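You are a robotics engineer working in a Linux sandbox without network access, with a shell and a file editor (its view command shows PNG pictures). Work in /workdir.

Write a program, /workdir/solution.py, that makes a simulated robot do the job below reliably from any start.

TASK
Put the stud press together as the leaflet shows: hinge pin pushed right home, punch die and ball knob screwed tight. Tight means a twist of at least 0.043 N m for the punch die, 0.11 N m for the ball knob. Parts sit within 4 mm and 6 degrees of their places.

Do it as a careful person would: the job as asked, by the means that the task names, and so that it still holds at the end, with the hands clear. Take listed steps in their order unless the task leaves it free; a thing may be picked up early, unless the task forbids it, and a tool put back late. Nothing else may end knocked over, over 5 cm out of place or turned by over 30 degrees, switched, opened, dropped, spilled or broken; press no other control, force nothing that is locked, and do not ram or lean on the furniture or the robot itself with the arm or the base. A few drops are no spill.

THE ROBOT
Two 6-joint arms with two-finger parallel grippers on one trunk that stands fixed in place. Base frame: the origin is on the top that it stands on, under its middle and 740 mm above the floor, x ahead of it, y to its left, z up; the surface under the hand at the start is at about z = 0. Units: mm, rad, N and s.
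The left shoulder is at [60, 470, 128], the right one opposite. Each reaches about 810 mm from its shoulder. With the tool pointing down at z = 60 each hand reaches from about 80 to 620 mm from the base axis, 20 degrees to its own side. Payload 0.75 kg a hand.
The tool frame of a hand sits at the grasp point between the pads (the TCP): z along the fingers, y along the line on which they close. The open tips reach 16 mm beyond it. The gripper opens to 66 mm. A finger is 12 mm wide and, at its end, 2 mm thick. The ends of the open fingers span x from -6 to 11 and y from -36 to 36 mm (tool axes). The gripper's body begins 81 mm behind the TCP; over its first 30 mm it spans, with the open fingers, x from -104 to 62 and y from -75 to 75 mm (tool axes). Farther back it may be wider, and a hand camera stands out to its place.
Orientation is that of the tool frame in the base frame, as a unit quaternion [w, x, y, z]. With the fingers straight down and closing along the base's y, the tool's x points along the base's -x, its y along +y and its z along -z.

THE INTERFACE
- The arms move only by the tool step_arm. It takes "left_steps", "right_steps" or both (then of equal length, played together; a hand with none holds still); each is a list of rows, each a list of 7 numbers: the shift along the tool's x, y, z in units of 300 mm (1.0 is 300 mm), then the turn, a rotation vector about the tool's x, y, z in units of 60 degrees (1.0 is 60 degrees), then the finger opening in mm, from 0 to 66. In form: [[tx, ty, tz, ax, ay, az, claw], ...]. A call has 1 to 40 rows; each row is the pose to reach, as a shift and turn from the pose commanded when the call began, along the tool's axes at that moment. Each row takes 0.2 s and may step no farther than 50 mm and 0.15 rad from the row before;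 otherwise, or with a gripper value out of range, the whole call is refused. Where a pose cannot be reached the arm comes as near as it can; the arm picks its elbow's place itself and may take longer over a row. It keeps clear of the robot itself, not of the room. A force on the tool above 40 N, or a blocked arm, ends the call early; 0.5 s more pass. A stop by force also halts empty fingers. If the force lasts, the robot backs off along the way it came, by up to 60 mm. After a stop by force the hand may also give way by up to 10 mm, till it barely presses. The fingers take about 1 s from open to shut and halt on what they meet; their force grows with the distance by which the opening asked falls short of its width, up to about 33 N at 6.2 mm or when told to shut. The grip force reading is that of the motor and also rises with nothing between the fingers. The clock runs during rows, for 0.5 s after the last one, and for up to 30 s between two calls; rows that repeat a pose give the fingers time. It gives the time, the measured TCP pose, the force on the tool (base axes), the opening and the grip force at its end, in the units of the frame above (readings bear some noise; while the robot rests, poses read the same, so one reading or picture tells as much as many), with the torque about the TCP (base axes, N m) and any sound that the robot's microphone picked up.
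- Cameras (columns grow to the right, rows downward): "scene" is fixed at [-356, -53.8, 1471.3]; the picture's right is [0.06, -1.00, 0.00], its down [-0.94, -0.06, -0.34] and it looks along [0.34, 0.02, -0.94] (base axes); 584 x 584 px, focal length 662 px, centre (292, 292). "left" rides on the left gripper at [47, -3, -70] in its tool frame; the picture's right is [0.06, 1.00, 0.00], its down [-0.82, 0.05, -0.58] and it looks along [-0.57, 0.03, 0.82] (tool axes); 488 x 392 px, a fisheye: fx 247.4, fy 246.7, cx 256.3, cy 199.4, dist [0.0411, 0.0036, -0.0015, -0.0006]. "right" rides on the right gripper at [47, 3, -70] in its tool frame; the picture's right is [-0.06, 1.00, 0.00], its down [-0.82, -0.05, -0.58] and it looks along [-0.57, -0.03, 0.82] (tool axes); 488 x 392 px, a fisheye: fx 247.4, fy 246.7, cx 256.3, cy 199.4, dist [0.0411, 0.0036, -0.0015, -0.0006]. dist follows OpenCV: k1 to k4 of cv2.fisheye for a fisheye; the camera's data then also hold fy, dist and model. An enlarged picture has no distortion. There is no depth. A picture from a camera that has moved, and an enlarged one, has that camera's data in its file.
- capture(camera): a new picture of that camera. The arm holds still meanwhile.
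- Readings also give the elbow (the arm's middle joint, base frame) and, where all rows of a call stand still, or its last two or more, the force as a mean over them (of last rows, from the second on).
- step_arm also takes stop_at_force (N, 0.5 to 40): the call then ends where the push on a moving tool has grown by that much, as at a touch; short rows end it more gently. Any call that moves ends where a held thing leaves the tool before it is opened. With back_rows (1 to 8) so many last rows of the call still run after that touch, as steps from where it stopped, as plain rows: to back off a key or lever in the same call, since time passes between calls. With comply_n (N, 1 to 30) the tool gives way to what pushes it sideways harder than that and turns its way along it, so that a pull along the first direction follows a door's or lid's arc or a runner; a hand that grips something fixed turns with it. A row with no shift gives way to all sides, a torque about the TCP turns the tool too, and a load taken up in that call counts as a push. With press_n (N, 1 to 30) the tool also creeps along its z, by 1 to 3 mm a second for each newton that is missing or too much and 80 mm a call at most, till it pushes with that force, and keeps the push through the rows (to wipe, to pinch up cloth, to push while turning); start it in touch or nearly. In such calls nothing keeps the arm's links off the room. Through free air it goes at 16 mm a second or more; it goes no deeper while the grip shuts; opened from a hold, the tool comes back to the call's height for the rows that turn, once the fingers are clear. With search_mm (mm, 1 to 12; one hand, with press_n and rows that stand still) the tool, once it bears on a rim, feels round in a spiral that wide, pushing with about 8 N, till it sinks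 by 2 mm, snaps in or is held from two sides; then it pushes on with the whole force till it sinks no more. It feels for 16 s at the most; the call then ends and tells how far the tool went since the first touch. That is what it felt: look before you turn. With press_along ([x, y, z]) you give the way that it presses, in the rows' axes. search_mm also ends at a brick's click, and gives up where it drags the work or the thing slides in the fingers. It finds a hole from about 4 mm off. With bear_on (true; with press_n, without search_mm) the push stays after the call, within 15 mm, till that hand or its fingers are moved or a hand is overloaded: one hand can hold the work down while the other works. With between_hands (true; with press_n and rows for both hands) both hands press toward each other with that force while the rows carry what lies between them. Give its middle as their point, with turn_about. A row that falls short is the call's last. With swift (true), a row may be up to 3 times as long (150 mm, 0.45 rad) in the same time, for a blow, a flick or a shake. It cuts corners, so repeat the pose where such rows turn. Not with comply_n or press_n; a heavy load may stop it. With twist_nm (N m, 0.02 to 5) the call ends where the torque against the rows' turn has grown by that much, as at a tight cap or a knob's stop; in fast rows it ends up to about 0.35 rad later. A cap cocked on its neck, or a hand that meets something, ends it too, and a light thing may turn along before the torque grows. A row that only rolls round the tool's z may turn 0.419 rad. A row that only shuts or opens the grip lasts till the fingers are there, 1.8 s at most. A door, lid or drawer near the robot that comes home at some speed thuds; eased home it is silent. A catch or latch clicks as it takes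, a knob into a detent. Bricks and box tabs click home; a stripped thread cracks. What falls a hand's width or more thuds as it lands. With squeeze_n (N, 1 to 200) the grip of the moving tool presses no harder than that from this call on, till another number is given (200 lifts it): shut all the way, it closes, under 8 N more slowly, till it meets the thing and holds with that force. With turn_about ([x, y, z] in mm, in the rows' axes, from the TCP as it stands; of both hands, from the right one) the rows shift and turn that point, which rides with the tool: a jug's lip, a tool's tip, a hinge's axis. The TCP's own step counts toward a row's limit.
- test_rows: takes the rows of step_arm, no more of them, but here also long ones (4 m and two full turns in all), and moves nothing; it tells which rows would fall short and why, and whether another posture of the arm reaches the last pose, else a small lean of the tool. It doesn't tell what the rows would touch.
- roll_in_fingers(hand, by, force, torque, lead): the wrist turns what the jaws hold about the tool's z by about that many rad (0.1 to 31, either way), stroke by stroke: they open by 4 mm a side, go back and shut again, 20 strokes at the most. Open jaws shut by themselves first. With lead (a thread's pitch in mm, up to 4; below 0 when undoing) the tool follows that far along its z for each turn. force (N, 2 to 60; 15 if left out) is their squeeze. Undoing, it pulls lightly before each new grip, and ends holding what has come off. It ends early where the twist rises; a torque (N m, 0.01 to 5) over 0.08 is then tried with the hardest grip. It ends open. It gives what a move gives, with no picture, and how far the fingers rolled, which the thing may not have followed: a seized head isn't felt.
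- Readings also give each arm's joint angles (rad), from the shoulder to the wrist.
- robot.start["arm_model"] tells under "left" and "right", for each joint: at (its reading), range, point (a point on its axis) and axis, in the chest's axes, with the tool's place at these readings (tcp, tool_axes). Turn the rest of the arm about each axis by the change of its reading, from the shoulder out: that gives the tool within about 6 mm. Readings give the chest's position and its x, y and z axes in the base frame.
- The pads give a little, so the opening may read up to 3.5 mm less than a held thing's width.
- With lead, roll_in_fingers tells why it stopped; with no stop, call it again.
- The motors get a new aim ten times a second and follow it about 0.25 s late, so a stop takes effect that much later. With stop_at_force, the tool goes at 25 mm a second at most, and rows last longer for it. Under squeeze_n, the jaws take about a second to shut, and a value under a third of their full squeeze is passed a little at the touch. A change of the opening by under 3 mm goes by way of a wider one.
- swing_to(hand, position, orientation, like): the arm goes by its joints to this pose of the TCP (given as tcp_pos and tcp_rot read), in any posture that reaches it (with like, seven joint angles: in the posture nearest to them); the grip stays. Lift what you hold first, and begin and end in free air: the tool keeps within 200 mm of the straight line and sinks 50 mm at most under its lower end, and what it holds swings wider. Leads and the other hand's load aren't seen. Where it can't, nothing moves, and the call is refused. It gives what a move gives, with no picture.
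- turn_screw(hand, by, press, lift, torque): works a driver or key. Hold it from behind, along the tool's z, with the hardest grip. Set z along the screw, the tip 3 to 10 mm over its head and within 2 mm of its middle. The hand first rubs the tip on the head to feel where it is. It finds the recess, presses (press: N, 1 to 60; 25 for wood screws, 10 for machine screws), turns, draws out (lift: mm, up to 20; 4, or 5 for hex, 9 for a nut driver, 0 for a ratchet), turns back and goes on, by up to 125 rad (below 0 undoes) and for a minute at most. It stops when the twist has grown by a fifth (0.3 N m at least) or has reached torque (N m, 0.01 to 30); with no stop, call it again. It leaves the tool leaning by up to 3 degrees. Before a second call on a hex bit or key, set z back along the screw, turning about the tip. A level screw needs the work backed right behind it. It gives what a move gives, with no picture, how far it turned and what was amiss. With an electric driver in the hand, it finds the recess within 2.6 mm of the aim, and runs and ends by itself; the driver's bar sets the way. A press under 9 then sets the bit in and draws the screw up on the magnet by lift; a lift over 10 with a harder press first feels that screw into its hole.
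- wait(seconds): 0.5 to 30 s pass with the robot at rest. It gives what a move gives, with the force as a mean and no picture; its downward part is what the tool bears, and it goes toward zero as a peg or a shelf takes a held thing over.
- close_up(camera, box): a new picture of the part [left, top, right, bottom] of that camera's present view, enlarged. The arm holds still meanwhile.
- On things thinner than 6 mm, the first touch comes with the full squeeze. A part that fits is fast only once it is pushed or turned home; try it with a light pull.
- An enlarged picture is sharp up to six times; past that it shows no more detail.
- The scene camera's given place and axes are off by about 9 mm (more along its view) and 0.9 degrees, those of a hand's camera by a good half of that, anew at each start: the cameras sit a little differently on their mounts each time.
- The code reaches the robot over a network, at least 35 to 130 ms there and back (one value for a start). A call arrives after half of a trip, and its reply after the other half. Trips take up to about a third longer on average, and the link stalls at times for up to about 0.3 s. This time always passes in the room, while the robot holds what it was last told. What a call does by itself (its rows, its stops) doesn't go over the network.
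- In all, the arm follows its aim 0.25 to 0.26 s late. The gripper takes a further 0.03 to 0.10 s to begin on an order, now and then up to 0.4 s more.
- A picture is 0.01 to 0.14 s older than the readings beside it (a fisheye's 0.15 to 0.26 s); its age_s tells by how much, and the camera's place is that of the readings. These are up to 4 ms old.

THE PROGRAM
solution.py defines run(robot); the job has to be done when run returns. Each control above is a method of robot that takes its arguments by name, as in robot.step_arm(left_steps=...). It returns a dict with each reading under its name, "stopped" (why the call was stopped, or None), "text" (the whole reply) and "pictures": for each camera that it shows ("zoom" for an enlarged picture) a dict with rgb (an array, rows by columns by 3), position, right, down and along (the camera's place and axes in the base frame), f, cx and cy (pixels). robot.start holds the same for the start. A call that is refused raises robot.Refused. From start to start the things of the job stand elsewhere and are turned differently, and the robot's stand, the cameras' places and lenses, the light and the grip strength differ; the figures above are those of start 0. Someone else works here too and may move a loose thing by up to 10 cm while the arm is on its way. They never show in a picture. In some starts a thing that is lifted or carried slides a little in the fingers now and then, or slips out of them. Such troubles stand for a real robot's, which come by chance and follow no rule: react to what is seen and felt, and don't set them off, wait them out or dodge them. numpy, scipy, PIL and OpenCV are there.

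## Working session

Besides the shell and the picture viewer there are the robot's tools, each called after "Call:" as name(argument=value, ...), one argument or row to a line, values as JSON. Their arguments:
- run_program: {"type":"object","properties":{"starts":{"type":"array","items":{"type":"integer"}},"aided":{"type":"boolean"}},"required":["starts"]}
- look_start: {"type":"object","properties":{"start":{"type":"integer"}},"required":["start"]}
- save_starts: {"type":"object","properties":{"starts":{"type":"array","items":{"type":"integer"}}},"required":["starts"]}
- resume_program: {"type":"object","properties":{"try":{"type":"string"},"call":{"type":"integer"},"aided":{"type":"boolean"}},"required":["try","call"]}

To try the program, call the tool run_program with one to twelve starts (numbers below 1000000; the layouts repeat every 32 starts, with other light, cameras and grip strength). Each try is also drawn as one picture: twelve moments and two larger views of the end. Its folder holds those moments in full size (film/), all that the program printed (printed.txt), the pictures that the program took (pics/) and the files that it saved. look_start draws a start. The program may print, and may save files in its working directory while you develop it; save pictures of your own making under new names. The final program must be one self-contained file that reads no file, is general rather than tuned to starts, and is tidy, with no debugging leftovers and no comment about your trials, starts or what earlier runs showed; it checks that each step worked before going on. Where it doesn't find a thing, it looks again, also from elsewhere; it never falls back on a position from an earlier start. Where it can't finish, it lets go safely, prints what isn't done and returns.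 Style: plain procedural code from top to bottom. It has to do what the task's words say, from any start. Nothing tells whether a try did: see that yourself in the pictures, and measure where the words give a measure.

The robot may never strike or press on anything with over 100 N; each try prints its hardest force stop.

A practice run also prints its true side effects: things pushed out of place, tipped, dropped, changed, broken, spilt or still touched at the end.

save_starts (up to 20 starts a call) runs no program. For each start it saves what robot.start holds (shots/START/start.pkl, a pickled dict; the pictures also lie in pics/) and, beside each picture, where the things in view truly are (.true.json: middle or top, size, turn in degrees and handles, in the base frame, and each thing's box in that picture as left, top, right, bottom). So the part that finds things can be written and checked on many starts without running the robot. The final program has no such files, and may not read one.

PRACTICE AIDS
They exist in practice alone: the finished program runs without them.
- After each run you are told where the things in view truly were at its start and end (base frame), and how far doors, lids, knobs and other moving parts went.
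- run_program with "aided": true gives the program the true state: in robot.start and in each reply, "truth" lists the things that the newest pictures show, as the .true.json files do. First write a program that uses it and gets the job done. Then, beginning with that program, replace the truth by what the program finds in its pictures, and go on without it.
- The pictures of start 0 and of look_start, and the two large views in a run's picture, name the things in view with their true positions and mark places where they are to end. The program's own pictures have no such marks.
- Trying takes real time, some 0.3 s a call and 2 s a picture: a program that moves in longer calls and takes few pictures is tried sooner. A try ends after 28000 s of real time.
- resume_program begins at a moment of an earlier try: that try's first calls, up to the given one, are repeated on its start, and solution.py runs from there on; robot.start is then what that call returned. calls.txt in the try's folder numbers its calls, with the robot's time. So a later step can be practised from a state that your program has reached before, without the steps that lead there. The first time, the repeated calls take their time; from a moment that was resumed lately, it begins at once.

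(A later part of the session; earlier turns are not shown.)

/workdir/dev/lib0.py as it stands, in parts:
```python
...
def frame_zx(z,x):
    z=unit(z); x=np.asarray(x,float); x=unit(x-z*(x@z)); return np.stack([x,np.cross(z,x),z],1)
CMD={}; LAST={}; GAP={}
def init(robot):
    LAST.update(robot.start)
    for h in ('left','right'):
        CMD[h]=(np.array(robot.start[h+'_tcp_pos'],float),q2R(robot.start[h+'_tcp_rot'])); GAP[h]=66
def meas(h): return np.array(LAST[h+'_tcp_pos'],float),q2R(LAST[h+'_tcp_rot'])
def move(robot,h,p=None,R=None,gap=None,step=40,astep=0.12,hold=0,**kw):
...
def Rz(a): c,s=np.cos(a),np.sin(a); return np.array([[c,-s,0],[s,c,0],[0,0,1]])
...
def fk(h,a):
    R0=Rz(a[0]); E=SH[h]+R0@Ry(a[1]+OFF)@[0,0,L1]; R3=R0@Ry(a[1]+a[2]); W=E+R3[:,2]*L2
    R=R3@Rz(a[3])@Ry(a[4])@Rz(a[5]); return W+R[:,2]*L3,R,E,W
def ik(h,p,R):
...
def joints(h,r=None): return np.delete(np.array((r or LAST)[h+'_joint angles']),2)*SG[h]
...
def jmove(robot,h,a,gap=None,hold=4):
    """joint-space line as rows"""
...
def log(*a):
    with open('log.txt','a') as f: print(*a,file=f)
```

View /tmp/m.png

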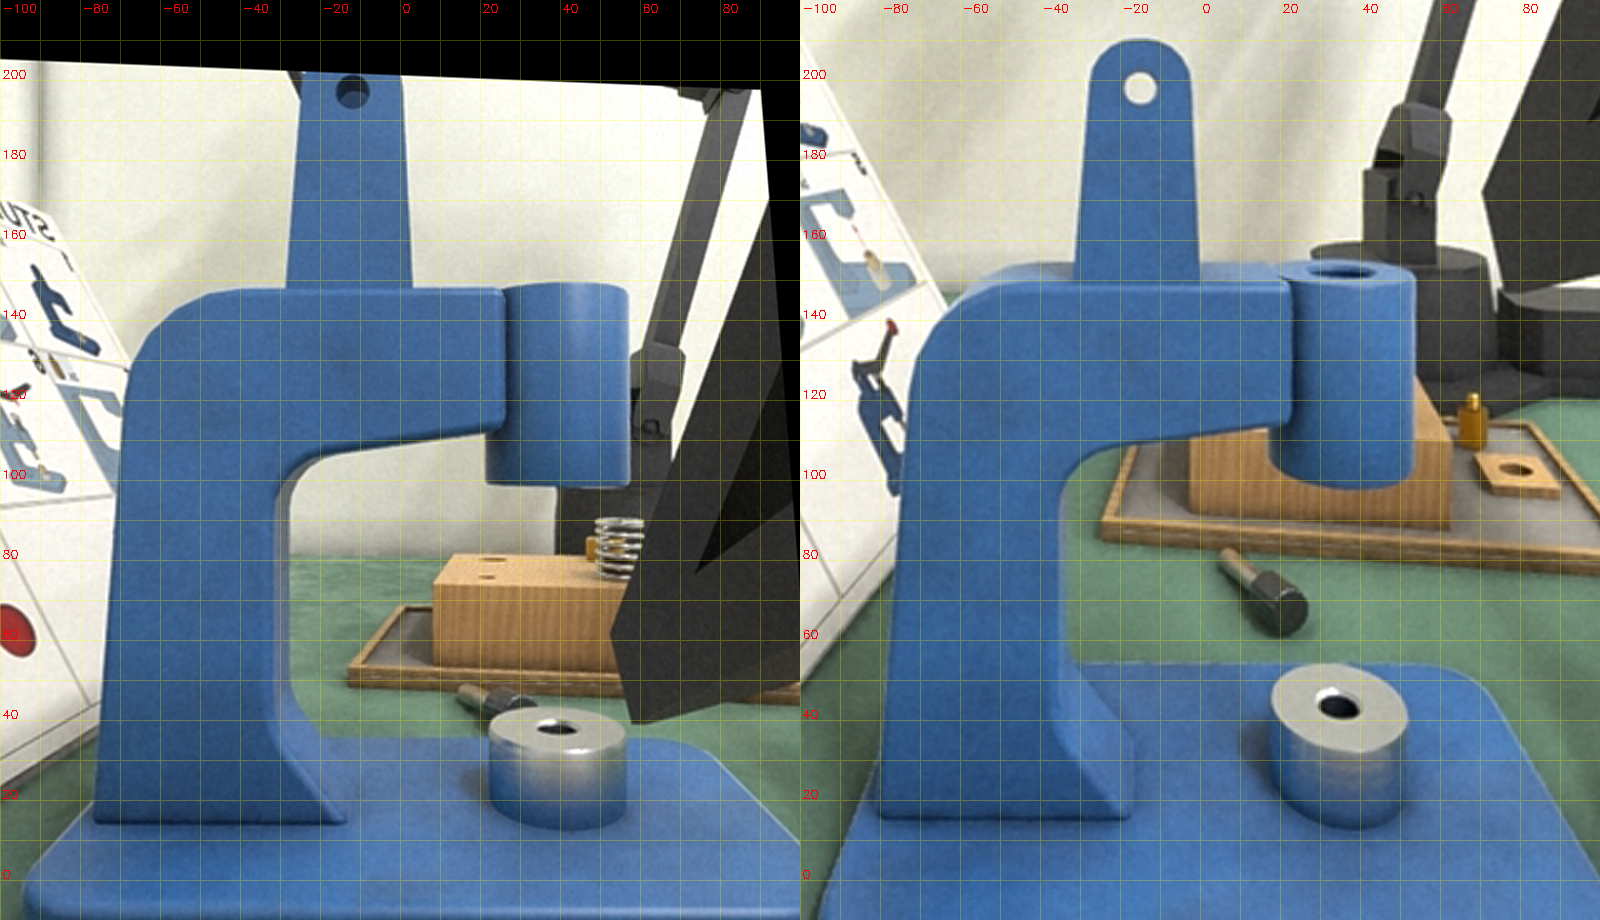

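View /tmp/m2.png

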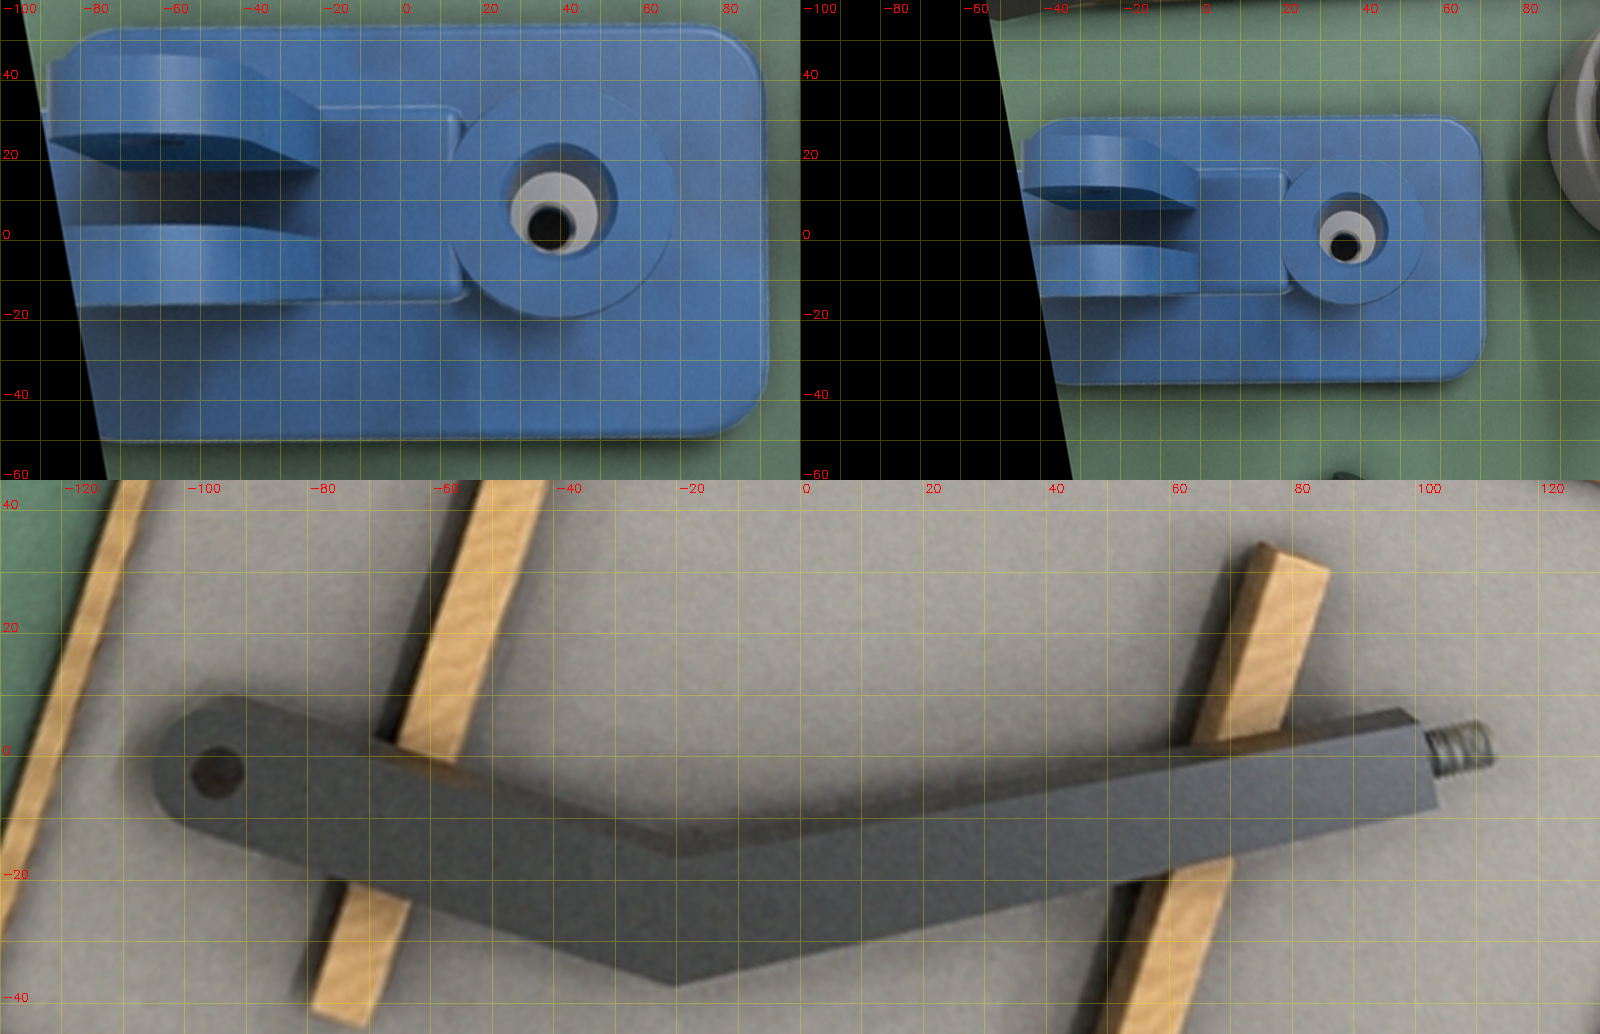

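```bash
cd /workdir; cat >> dev/lib0.py <<'EOF'
OFFS={'left':np.radians([1.13,-0.43,0.29,-2.54,1.62,0.23]),'right':np.radians([-1.36,0.07,-0.19,3.32,1.81,-3.58])}
def near(h,p,R,q=None):
    q=joints(h) if q is None else q
    return min(ik(h,p,R),key=lambda x:np.abs(x-q).sum())
def true_pose(h): return fk(h,near(h,*meas(h))+OFFS[h])[:2]
def to_read(h,p,R): return fk(h,near(h,p,R)-OFFS[h])[:2]
def go(robot,h,p,R,gap=None,joint=False,**kw):
    if joint: return jmove(robot,h,near(h,p,R)-OFFS[h],gap=gap,hold=1)
    return move(robot,h,*to_read(h,np.array(p,float),R),gap=gap,**kw)
def truth(robot,names=None):
    r=robot.capture(camera='scene'); T={t['name']:t for t in r['truth']}
    log('TRUTH',[(n,t['centre'],t['yaw'],t['tilt']) for n,t in T.items() if names is None or any(k in n for k in names)]); return T
def st(h,tag=''):
    p,R=true_pose(h); pm,Rm=meas(h); pc,Rc=CMD[h]
    log(tag,h[0],'t',LAST['t'],'true',p.round(1),'z',R[:,2],'err',(pm-pc).round(1),np.degrees(Rot.from_matrix(Rm@Rc.T).as_rotvec()).round(1),'F',LAST[h+'_contact_force'],'T',LAST[h+'_torque'],'gap',LAST[h+'_finger_gap'],LAST[h+'_finger_force'],LAST.get('stopped') or '',[l for l in LAST['text'].split('\n') if not l.startswith(('left_','right_','chest','t:','left joints','right joints'))] or '')
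def resync(h): CMD[h]=meas(h)
EOF
cat dev/lib0.py > solution.py; cat >> solution.py <<'EOF'
def run(robot):
    init(robot); h='right'
    a=np.radians(172); F=np.array([np.cos(a),np.sin(a),0]); L=np.array([-F[1],F[0],0]); O=np.array([172,24,0.])
    R=frame_zx([0,0,-1],-F)
    g=O-14*F
    go(robot,h,g+[0,0,290],R,joint=True); st(h)
    go(robot,h,g+[0,0,175],R,hold=1); st(h)
    move(robot,h,gap=0,hold=6); st(h); truth(robot,['frame'])
    for k in range(1,5):
        r=go(robot,h,g+[0,0,175+k*10],R,step=5); st(h,'lift'); truth(robot,['frame'])
        if r['stopped']: resync(h); break
    go(robot,h,g+[0,0,185],R,step=5); st(h)
    for k in range(1,5):
        r=go(robot,h,g+[0,0,185],Rz(k*0.25)@R,astep=0.04); st(h,'turn'); truth(robot,['frame'])
        if r['stopped']: resync(h); break
    go(robot,h,g+[0,0,175],Rz(k*0.25)@R,step=5); st(h)
    move(robot,h,gap=66,hold=6); st(h)
    move(robot,h,CMD[h][0]+[0,0,100]); truth(robot,['frame'])
EOF
```

```text
(no output)
```

Call:
run_program(
  starts=[0],
  aided=true,
)

```text
start 0: the program crashed; ended at 0 s after 0 calls; force stops 0; side effects: none; picture: runs/007_start0/film.png
truly, at the start (base frame, mm): stud press frame middle [172.0, 24.0, 105.0], turned -98.0 degrees; cup die middle [100.0, 295.0, 46.0], turned -90.0 degrees; return spring middle [100.0, 225.0, 61.0], turned -90.0 degrees; ram middle [-11.0, 99.0, 48.0], turned 8.0 degrees; press lever middle [138.0, -178.0, 23.0], turned -77.0 degrees; hinge pin middle [160.0, 144.0, 7.0], turned 156.0 degrees; punch die middle [44.0, 302.0, 21.0], turned -42.0 degrees; ball knob middle [-62.0, -168.0, 15.0], turned 93.0 degrees; die tray middle [115.0, 260.0, 29.0], turned -90.0 degrees; stud press leaflet middle [403.0, 102.0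, 133.0], turned -90.0 degrees
truly, at the end (base frame, mm): stud press frame middle [172.0, 24.0, 105.0], turned -98.0 degrees; cup die middle [100.0, 295.0, 46.0], turned -90.0 degrees; return spring middle [100.0, 225.0, 61.0], turned -90.0 degrees; ram middle [-11.0, 99.0, 48.0], turned 8.0 degrees; press lever middle [138.0, -178.0, 23.0], turned -77.0 degrees; hinge pin middle [160.0, 144.0, 7.0], turned 156.0 degrees; punch die middle [44.0, 302.0, 21.0], turned -42.0 degrees; ball knob middle [-62.0, -168.0, 15.0], turned 93.0 degrees; die tray middle [115.0, 260.0, 29.0], turned -90.0 degrees; stud press leaflet middle [403.0, 102.0, 133.0], turned -90.0 degrees
Traceback (most recent call last):
  File "solution.py", line 104, in run
    go(robot,h,g+[0,0,290],R,joint=True); st(h)
    ~~^^^^^^^^^^^^^^^^^^^^^^^^^^^^^^^^^^
  File "solution.py", line 90, in go
    if joint: return jmove(robot,h,near(h,p,R)-OFFS[h],gap=gap,hold=1)
                                   ~~~~^^^^^^^
  File "solution.py", line 86, in near
    return min(ik(h,p,R),key=lambda x:np.abs(x-q).sum())
ValueError: min() iterable argument is empty
```

```bash
cd /workdir; cat runs/007_start0/log.txt
```

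```text
cat: runs/007_start0/log.txt: No such file or directory
```

```bash
cd /workdir; sed -i "s/init(robot); h='right'/init(robot); h='left'/; s/R=frame_zx(\[0,0,-1\],-F)/R=frame_zx([0,0,-1],F)/; s/g+\[0,0,290\]/g+[0,0,270]/; s/CMD\[h\]\[0\]+\[0,0,100\]/CMD[h][0]+[0,0,80]/" solution.py
```

```text
(no output)
```

Call:
run_program(
  starts=[0],
  aided=true,
)

```text
start 0: the program ran to its end; ended at 26 s after 25 calls; force stops 0; side effects: none; picture: runs/008_start0/film.png
truly, at the start (base frame, mm): stud press frame middle [172.0, 24.0, 105.0], turned -98.0 degrees; cup die middle [100.0, 295.0, 46.0], turned -90.0 degrees; return spring middle [100.0, 225.0, 61.0], turned -90.0 degrees; ram middle [-11.0, 99.0, 48.0], turned 8.0 degrees; press lever middle [138.0, -178.0, 23.0], turned -77.0 degrees; hinge pin middle [160.0, 144.0, 7.0], turned 156.0 degrees; punch die middle [44.0, 302.0, 21.0], turned -42.0 degrees; ball knob middle [-62.0, -168.0, 15.0], turned 93.0 degrees; die tray middle [115.0, 260.0, 29.0], turned -90.0 degrees; stud press leaflet middle [403.0, 102.0, 133.0], turned -90.0 degrees
truly, at the end (base frame, mm): stud press frame middle [169.0, 11.0, 105.0], turned -56.0 degrees; cup die middle [100.0, 295.0, 46.0], turned -90.0 degrees; return spring middle [100.0, 225.0, 61.0], turned -90.0 degrees; ram middle [-11.0, 99.0, 48.0], turned 8.0 degrees; press lever middle [138.0, -179.0, 23.0], turned -77.0 degrees; hinge pin middle [160.0, 144.0, 7.0], turned 156.0 degrees; punch die middle [44.0, 302.0, 21.0], turned -42.0 degrees; ball knob middle [-62.0, -168.0, 15.0], turned 93.0 degrees; stud press leaflet middle [403.0, 102.0, 133.0], turned -90.0 degrees; lever tray middle [128.0, -172.0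, 9.0], turned -95.0 degrees; die tray middle [115.0, 260.0, 29.0], turned -90.0 degrees
```

```bash
cd /workdir; cat runs/008_start0/log.txt
```

```text
 l t 3.4 true [185.2  22.8 262.3] z [ 0.01  0.03 -1.  ] err [-0.7  0.8 -7.7] [ 1.5 -0.4 -0.3] F [-3.0, 12.6, -6.5] T [0.08, 0.08, -0.12] gap 65.9 0.0  
 l t 4.8 true [186.5  20.4 161.7] z [ 0.01  0.03 -1.  ] err [  0.6  -1.6 -13.4] [ 1.8 -0.4 -0.3] F [1.8, -11.6, 2.3] T [0.05, 0.03, -0.01] gap 65.9 0.1  
 l t 7.4 true [185.9  19.4 162. ] z [ 0.01  0.02 -1.  ] err [ -0.   -2.7 -13. ] [ 1.2 -0.5 -0.4] F [2.1, -11.3, -0.2] T [0.24, 0.0, -0.03] gap 32.0 33.2  
TRUTH [('stud press frame', [172.0, 24.0, 105.0], -98.0, 0)]
lift l t 8.6 true [186.2  21.8 163. ] z [ 0.    0.03 -1.  ] err [  0.2  -0.2 -22.1] [ 1.9 -0.2  0. ] F [-0.6, 5.2, -17.4] T [-0.67, -0.14, 0.09] gap 32.0 33.0  
TRUTH [('stud press frame', [172.0, 26.0, 106.0], -98.0, 1)]
lift l t 9.6 true [184.2  27.6 163.7] z [-0.01  0.08 -1.  ] err [ -1.6   5.6 -31.7] [ 4.4  0.5 -0.1] F [-3.9, 17.5, -26.3] T [-0.27, -0.16, -0.05] gap 32.0 32.3  
TRUTH [('stud press frame', [171.0, 34.0, 106.0], -99.0, 1)]
lift l t 10.6 true [184.3  27.2 173.2] z [-0.01  0.08 -1.  ] err [ -1.6   5.2 -32.2] [ 4.5  0.5 -0.1] F [-4.8, 17.2, -28.3] T [-0.24, -0.16, 0.04] gap 32.0 33.2  
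TRUTH [('stud press frame', [171.0, 34.0, 116.0], -99.0, 1)]
lift l t 11.7 true [184.4  26.2 182.8] z [-0.01  0.08 -1.  ] err [ -1.4   4.2 -32.6] [ 4.5  0.5 -0.1] F [-4.6, 16.5, -28.9] T [-0.25, -0.11, 0.06] gap 32.0 33.2  
TRUTH [('stud press frame', [171.0, 33.0, 125.0], -98.0, 1)]
 l t 13.5 true [186.2  24.  163.6] z [-0.    0.06 -1.  ] err [  0.3   2.  -21.7] [ 3.6  0.2 -0. ] F [1.9, -9.2, -2.9] T [0.13, 0.19, -0.03] gap 32.0 33.5  
turn l t 15.4 true [182.2  21.2 163.4] z [-0.    0.05 -1.  ] err [ -3.8  -0.8 -21.8] [ 3.1  0.  -2.9] F [2.3, -5.7, -8.4] T [0.09, 0.05, -0.97] gap 32.6 33.1  
TRUTH [('stud press frame', [168.0, 24.0, 105.0], -91.0, 0)]
turn l t 17.4 true [181.2  20.7 164.2] z [-0.    0.05 -1.  ] err [ -4.8  -1.3 -21. ] [ 2.9  0.  -2.8] F [1.3, -5.9, -7.3] T [-0.08, -0.01, -1.01] gap 33.9 33.4  
TRUTH [('stud press frame', [166.0, 20.0, 105.0], -81.0, 0)]
turn l t 19.7 true [180.8  21.3 165.4] z [-0.    0.05 -1.  ] err [ -5.2  -0.7 -19.8] [ 3.1  0.  -2.6] F [-1.3, -0.2, -5.9] T [-0.28, -0.18, -0.94] gap 34.6 33.3  
TRUTH [('stud press frame', [167.0, 17.0, 105.0], -69.0, 0)]
turn l t 21.7 true [179.7  19.4 166.8] z [-0.    0.04 -1.  ] err [ -6.4  -2.6 -18.4] [ 2.2  0.  -3. ] F [-1.2, -2.2, -8.9] T [-0.42, -0.43, -0.9] gap 33.0 33.0  
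TRUTH [('stud press frame', [169.0, 11.0, 105.0], -56.0, 0)]
 l t 22.9 true [179.7  19.5 166.7] z [ 0.    0.03 -1.  ] err [-6.3 -2.5 -8.4] [ 1.7 -0.1 -2.4] F [2.0, -8.3, 4.9] T [0.09, 0.2, -0.82] gap 33.0 32.9  
 l t 25.2 true [185.7  21.2 165. ] z [ 0.    0.03 -1.  ] err [ -0.2  -0.8 -10.1] [ 1.7 -0.2 -0.4] F [1.5, -5.4, 0.2] T [-0.01, 0.05, -0.04] gap 65.9 0.1  
TRUTH [('stud press frame', [169.0, 11.0, 105.0], -56.0, 0)]
```

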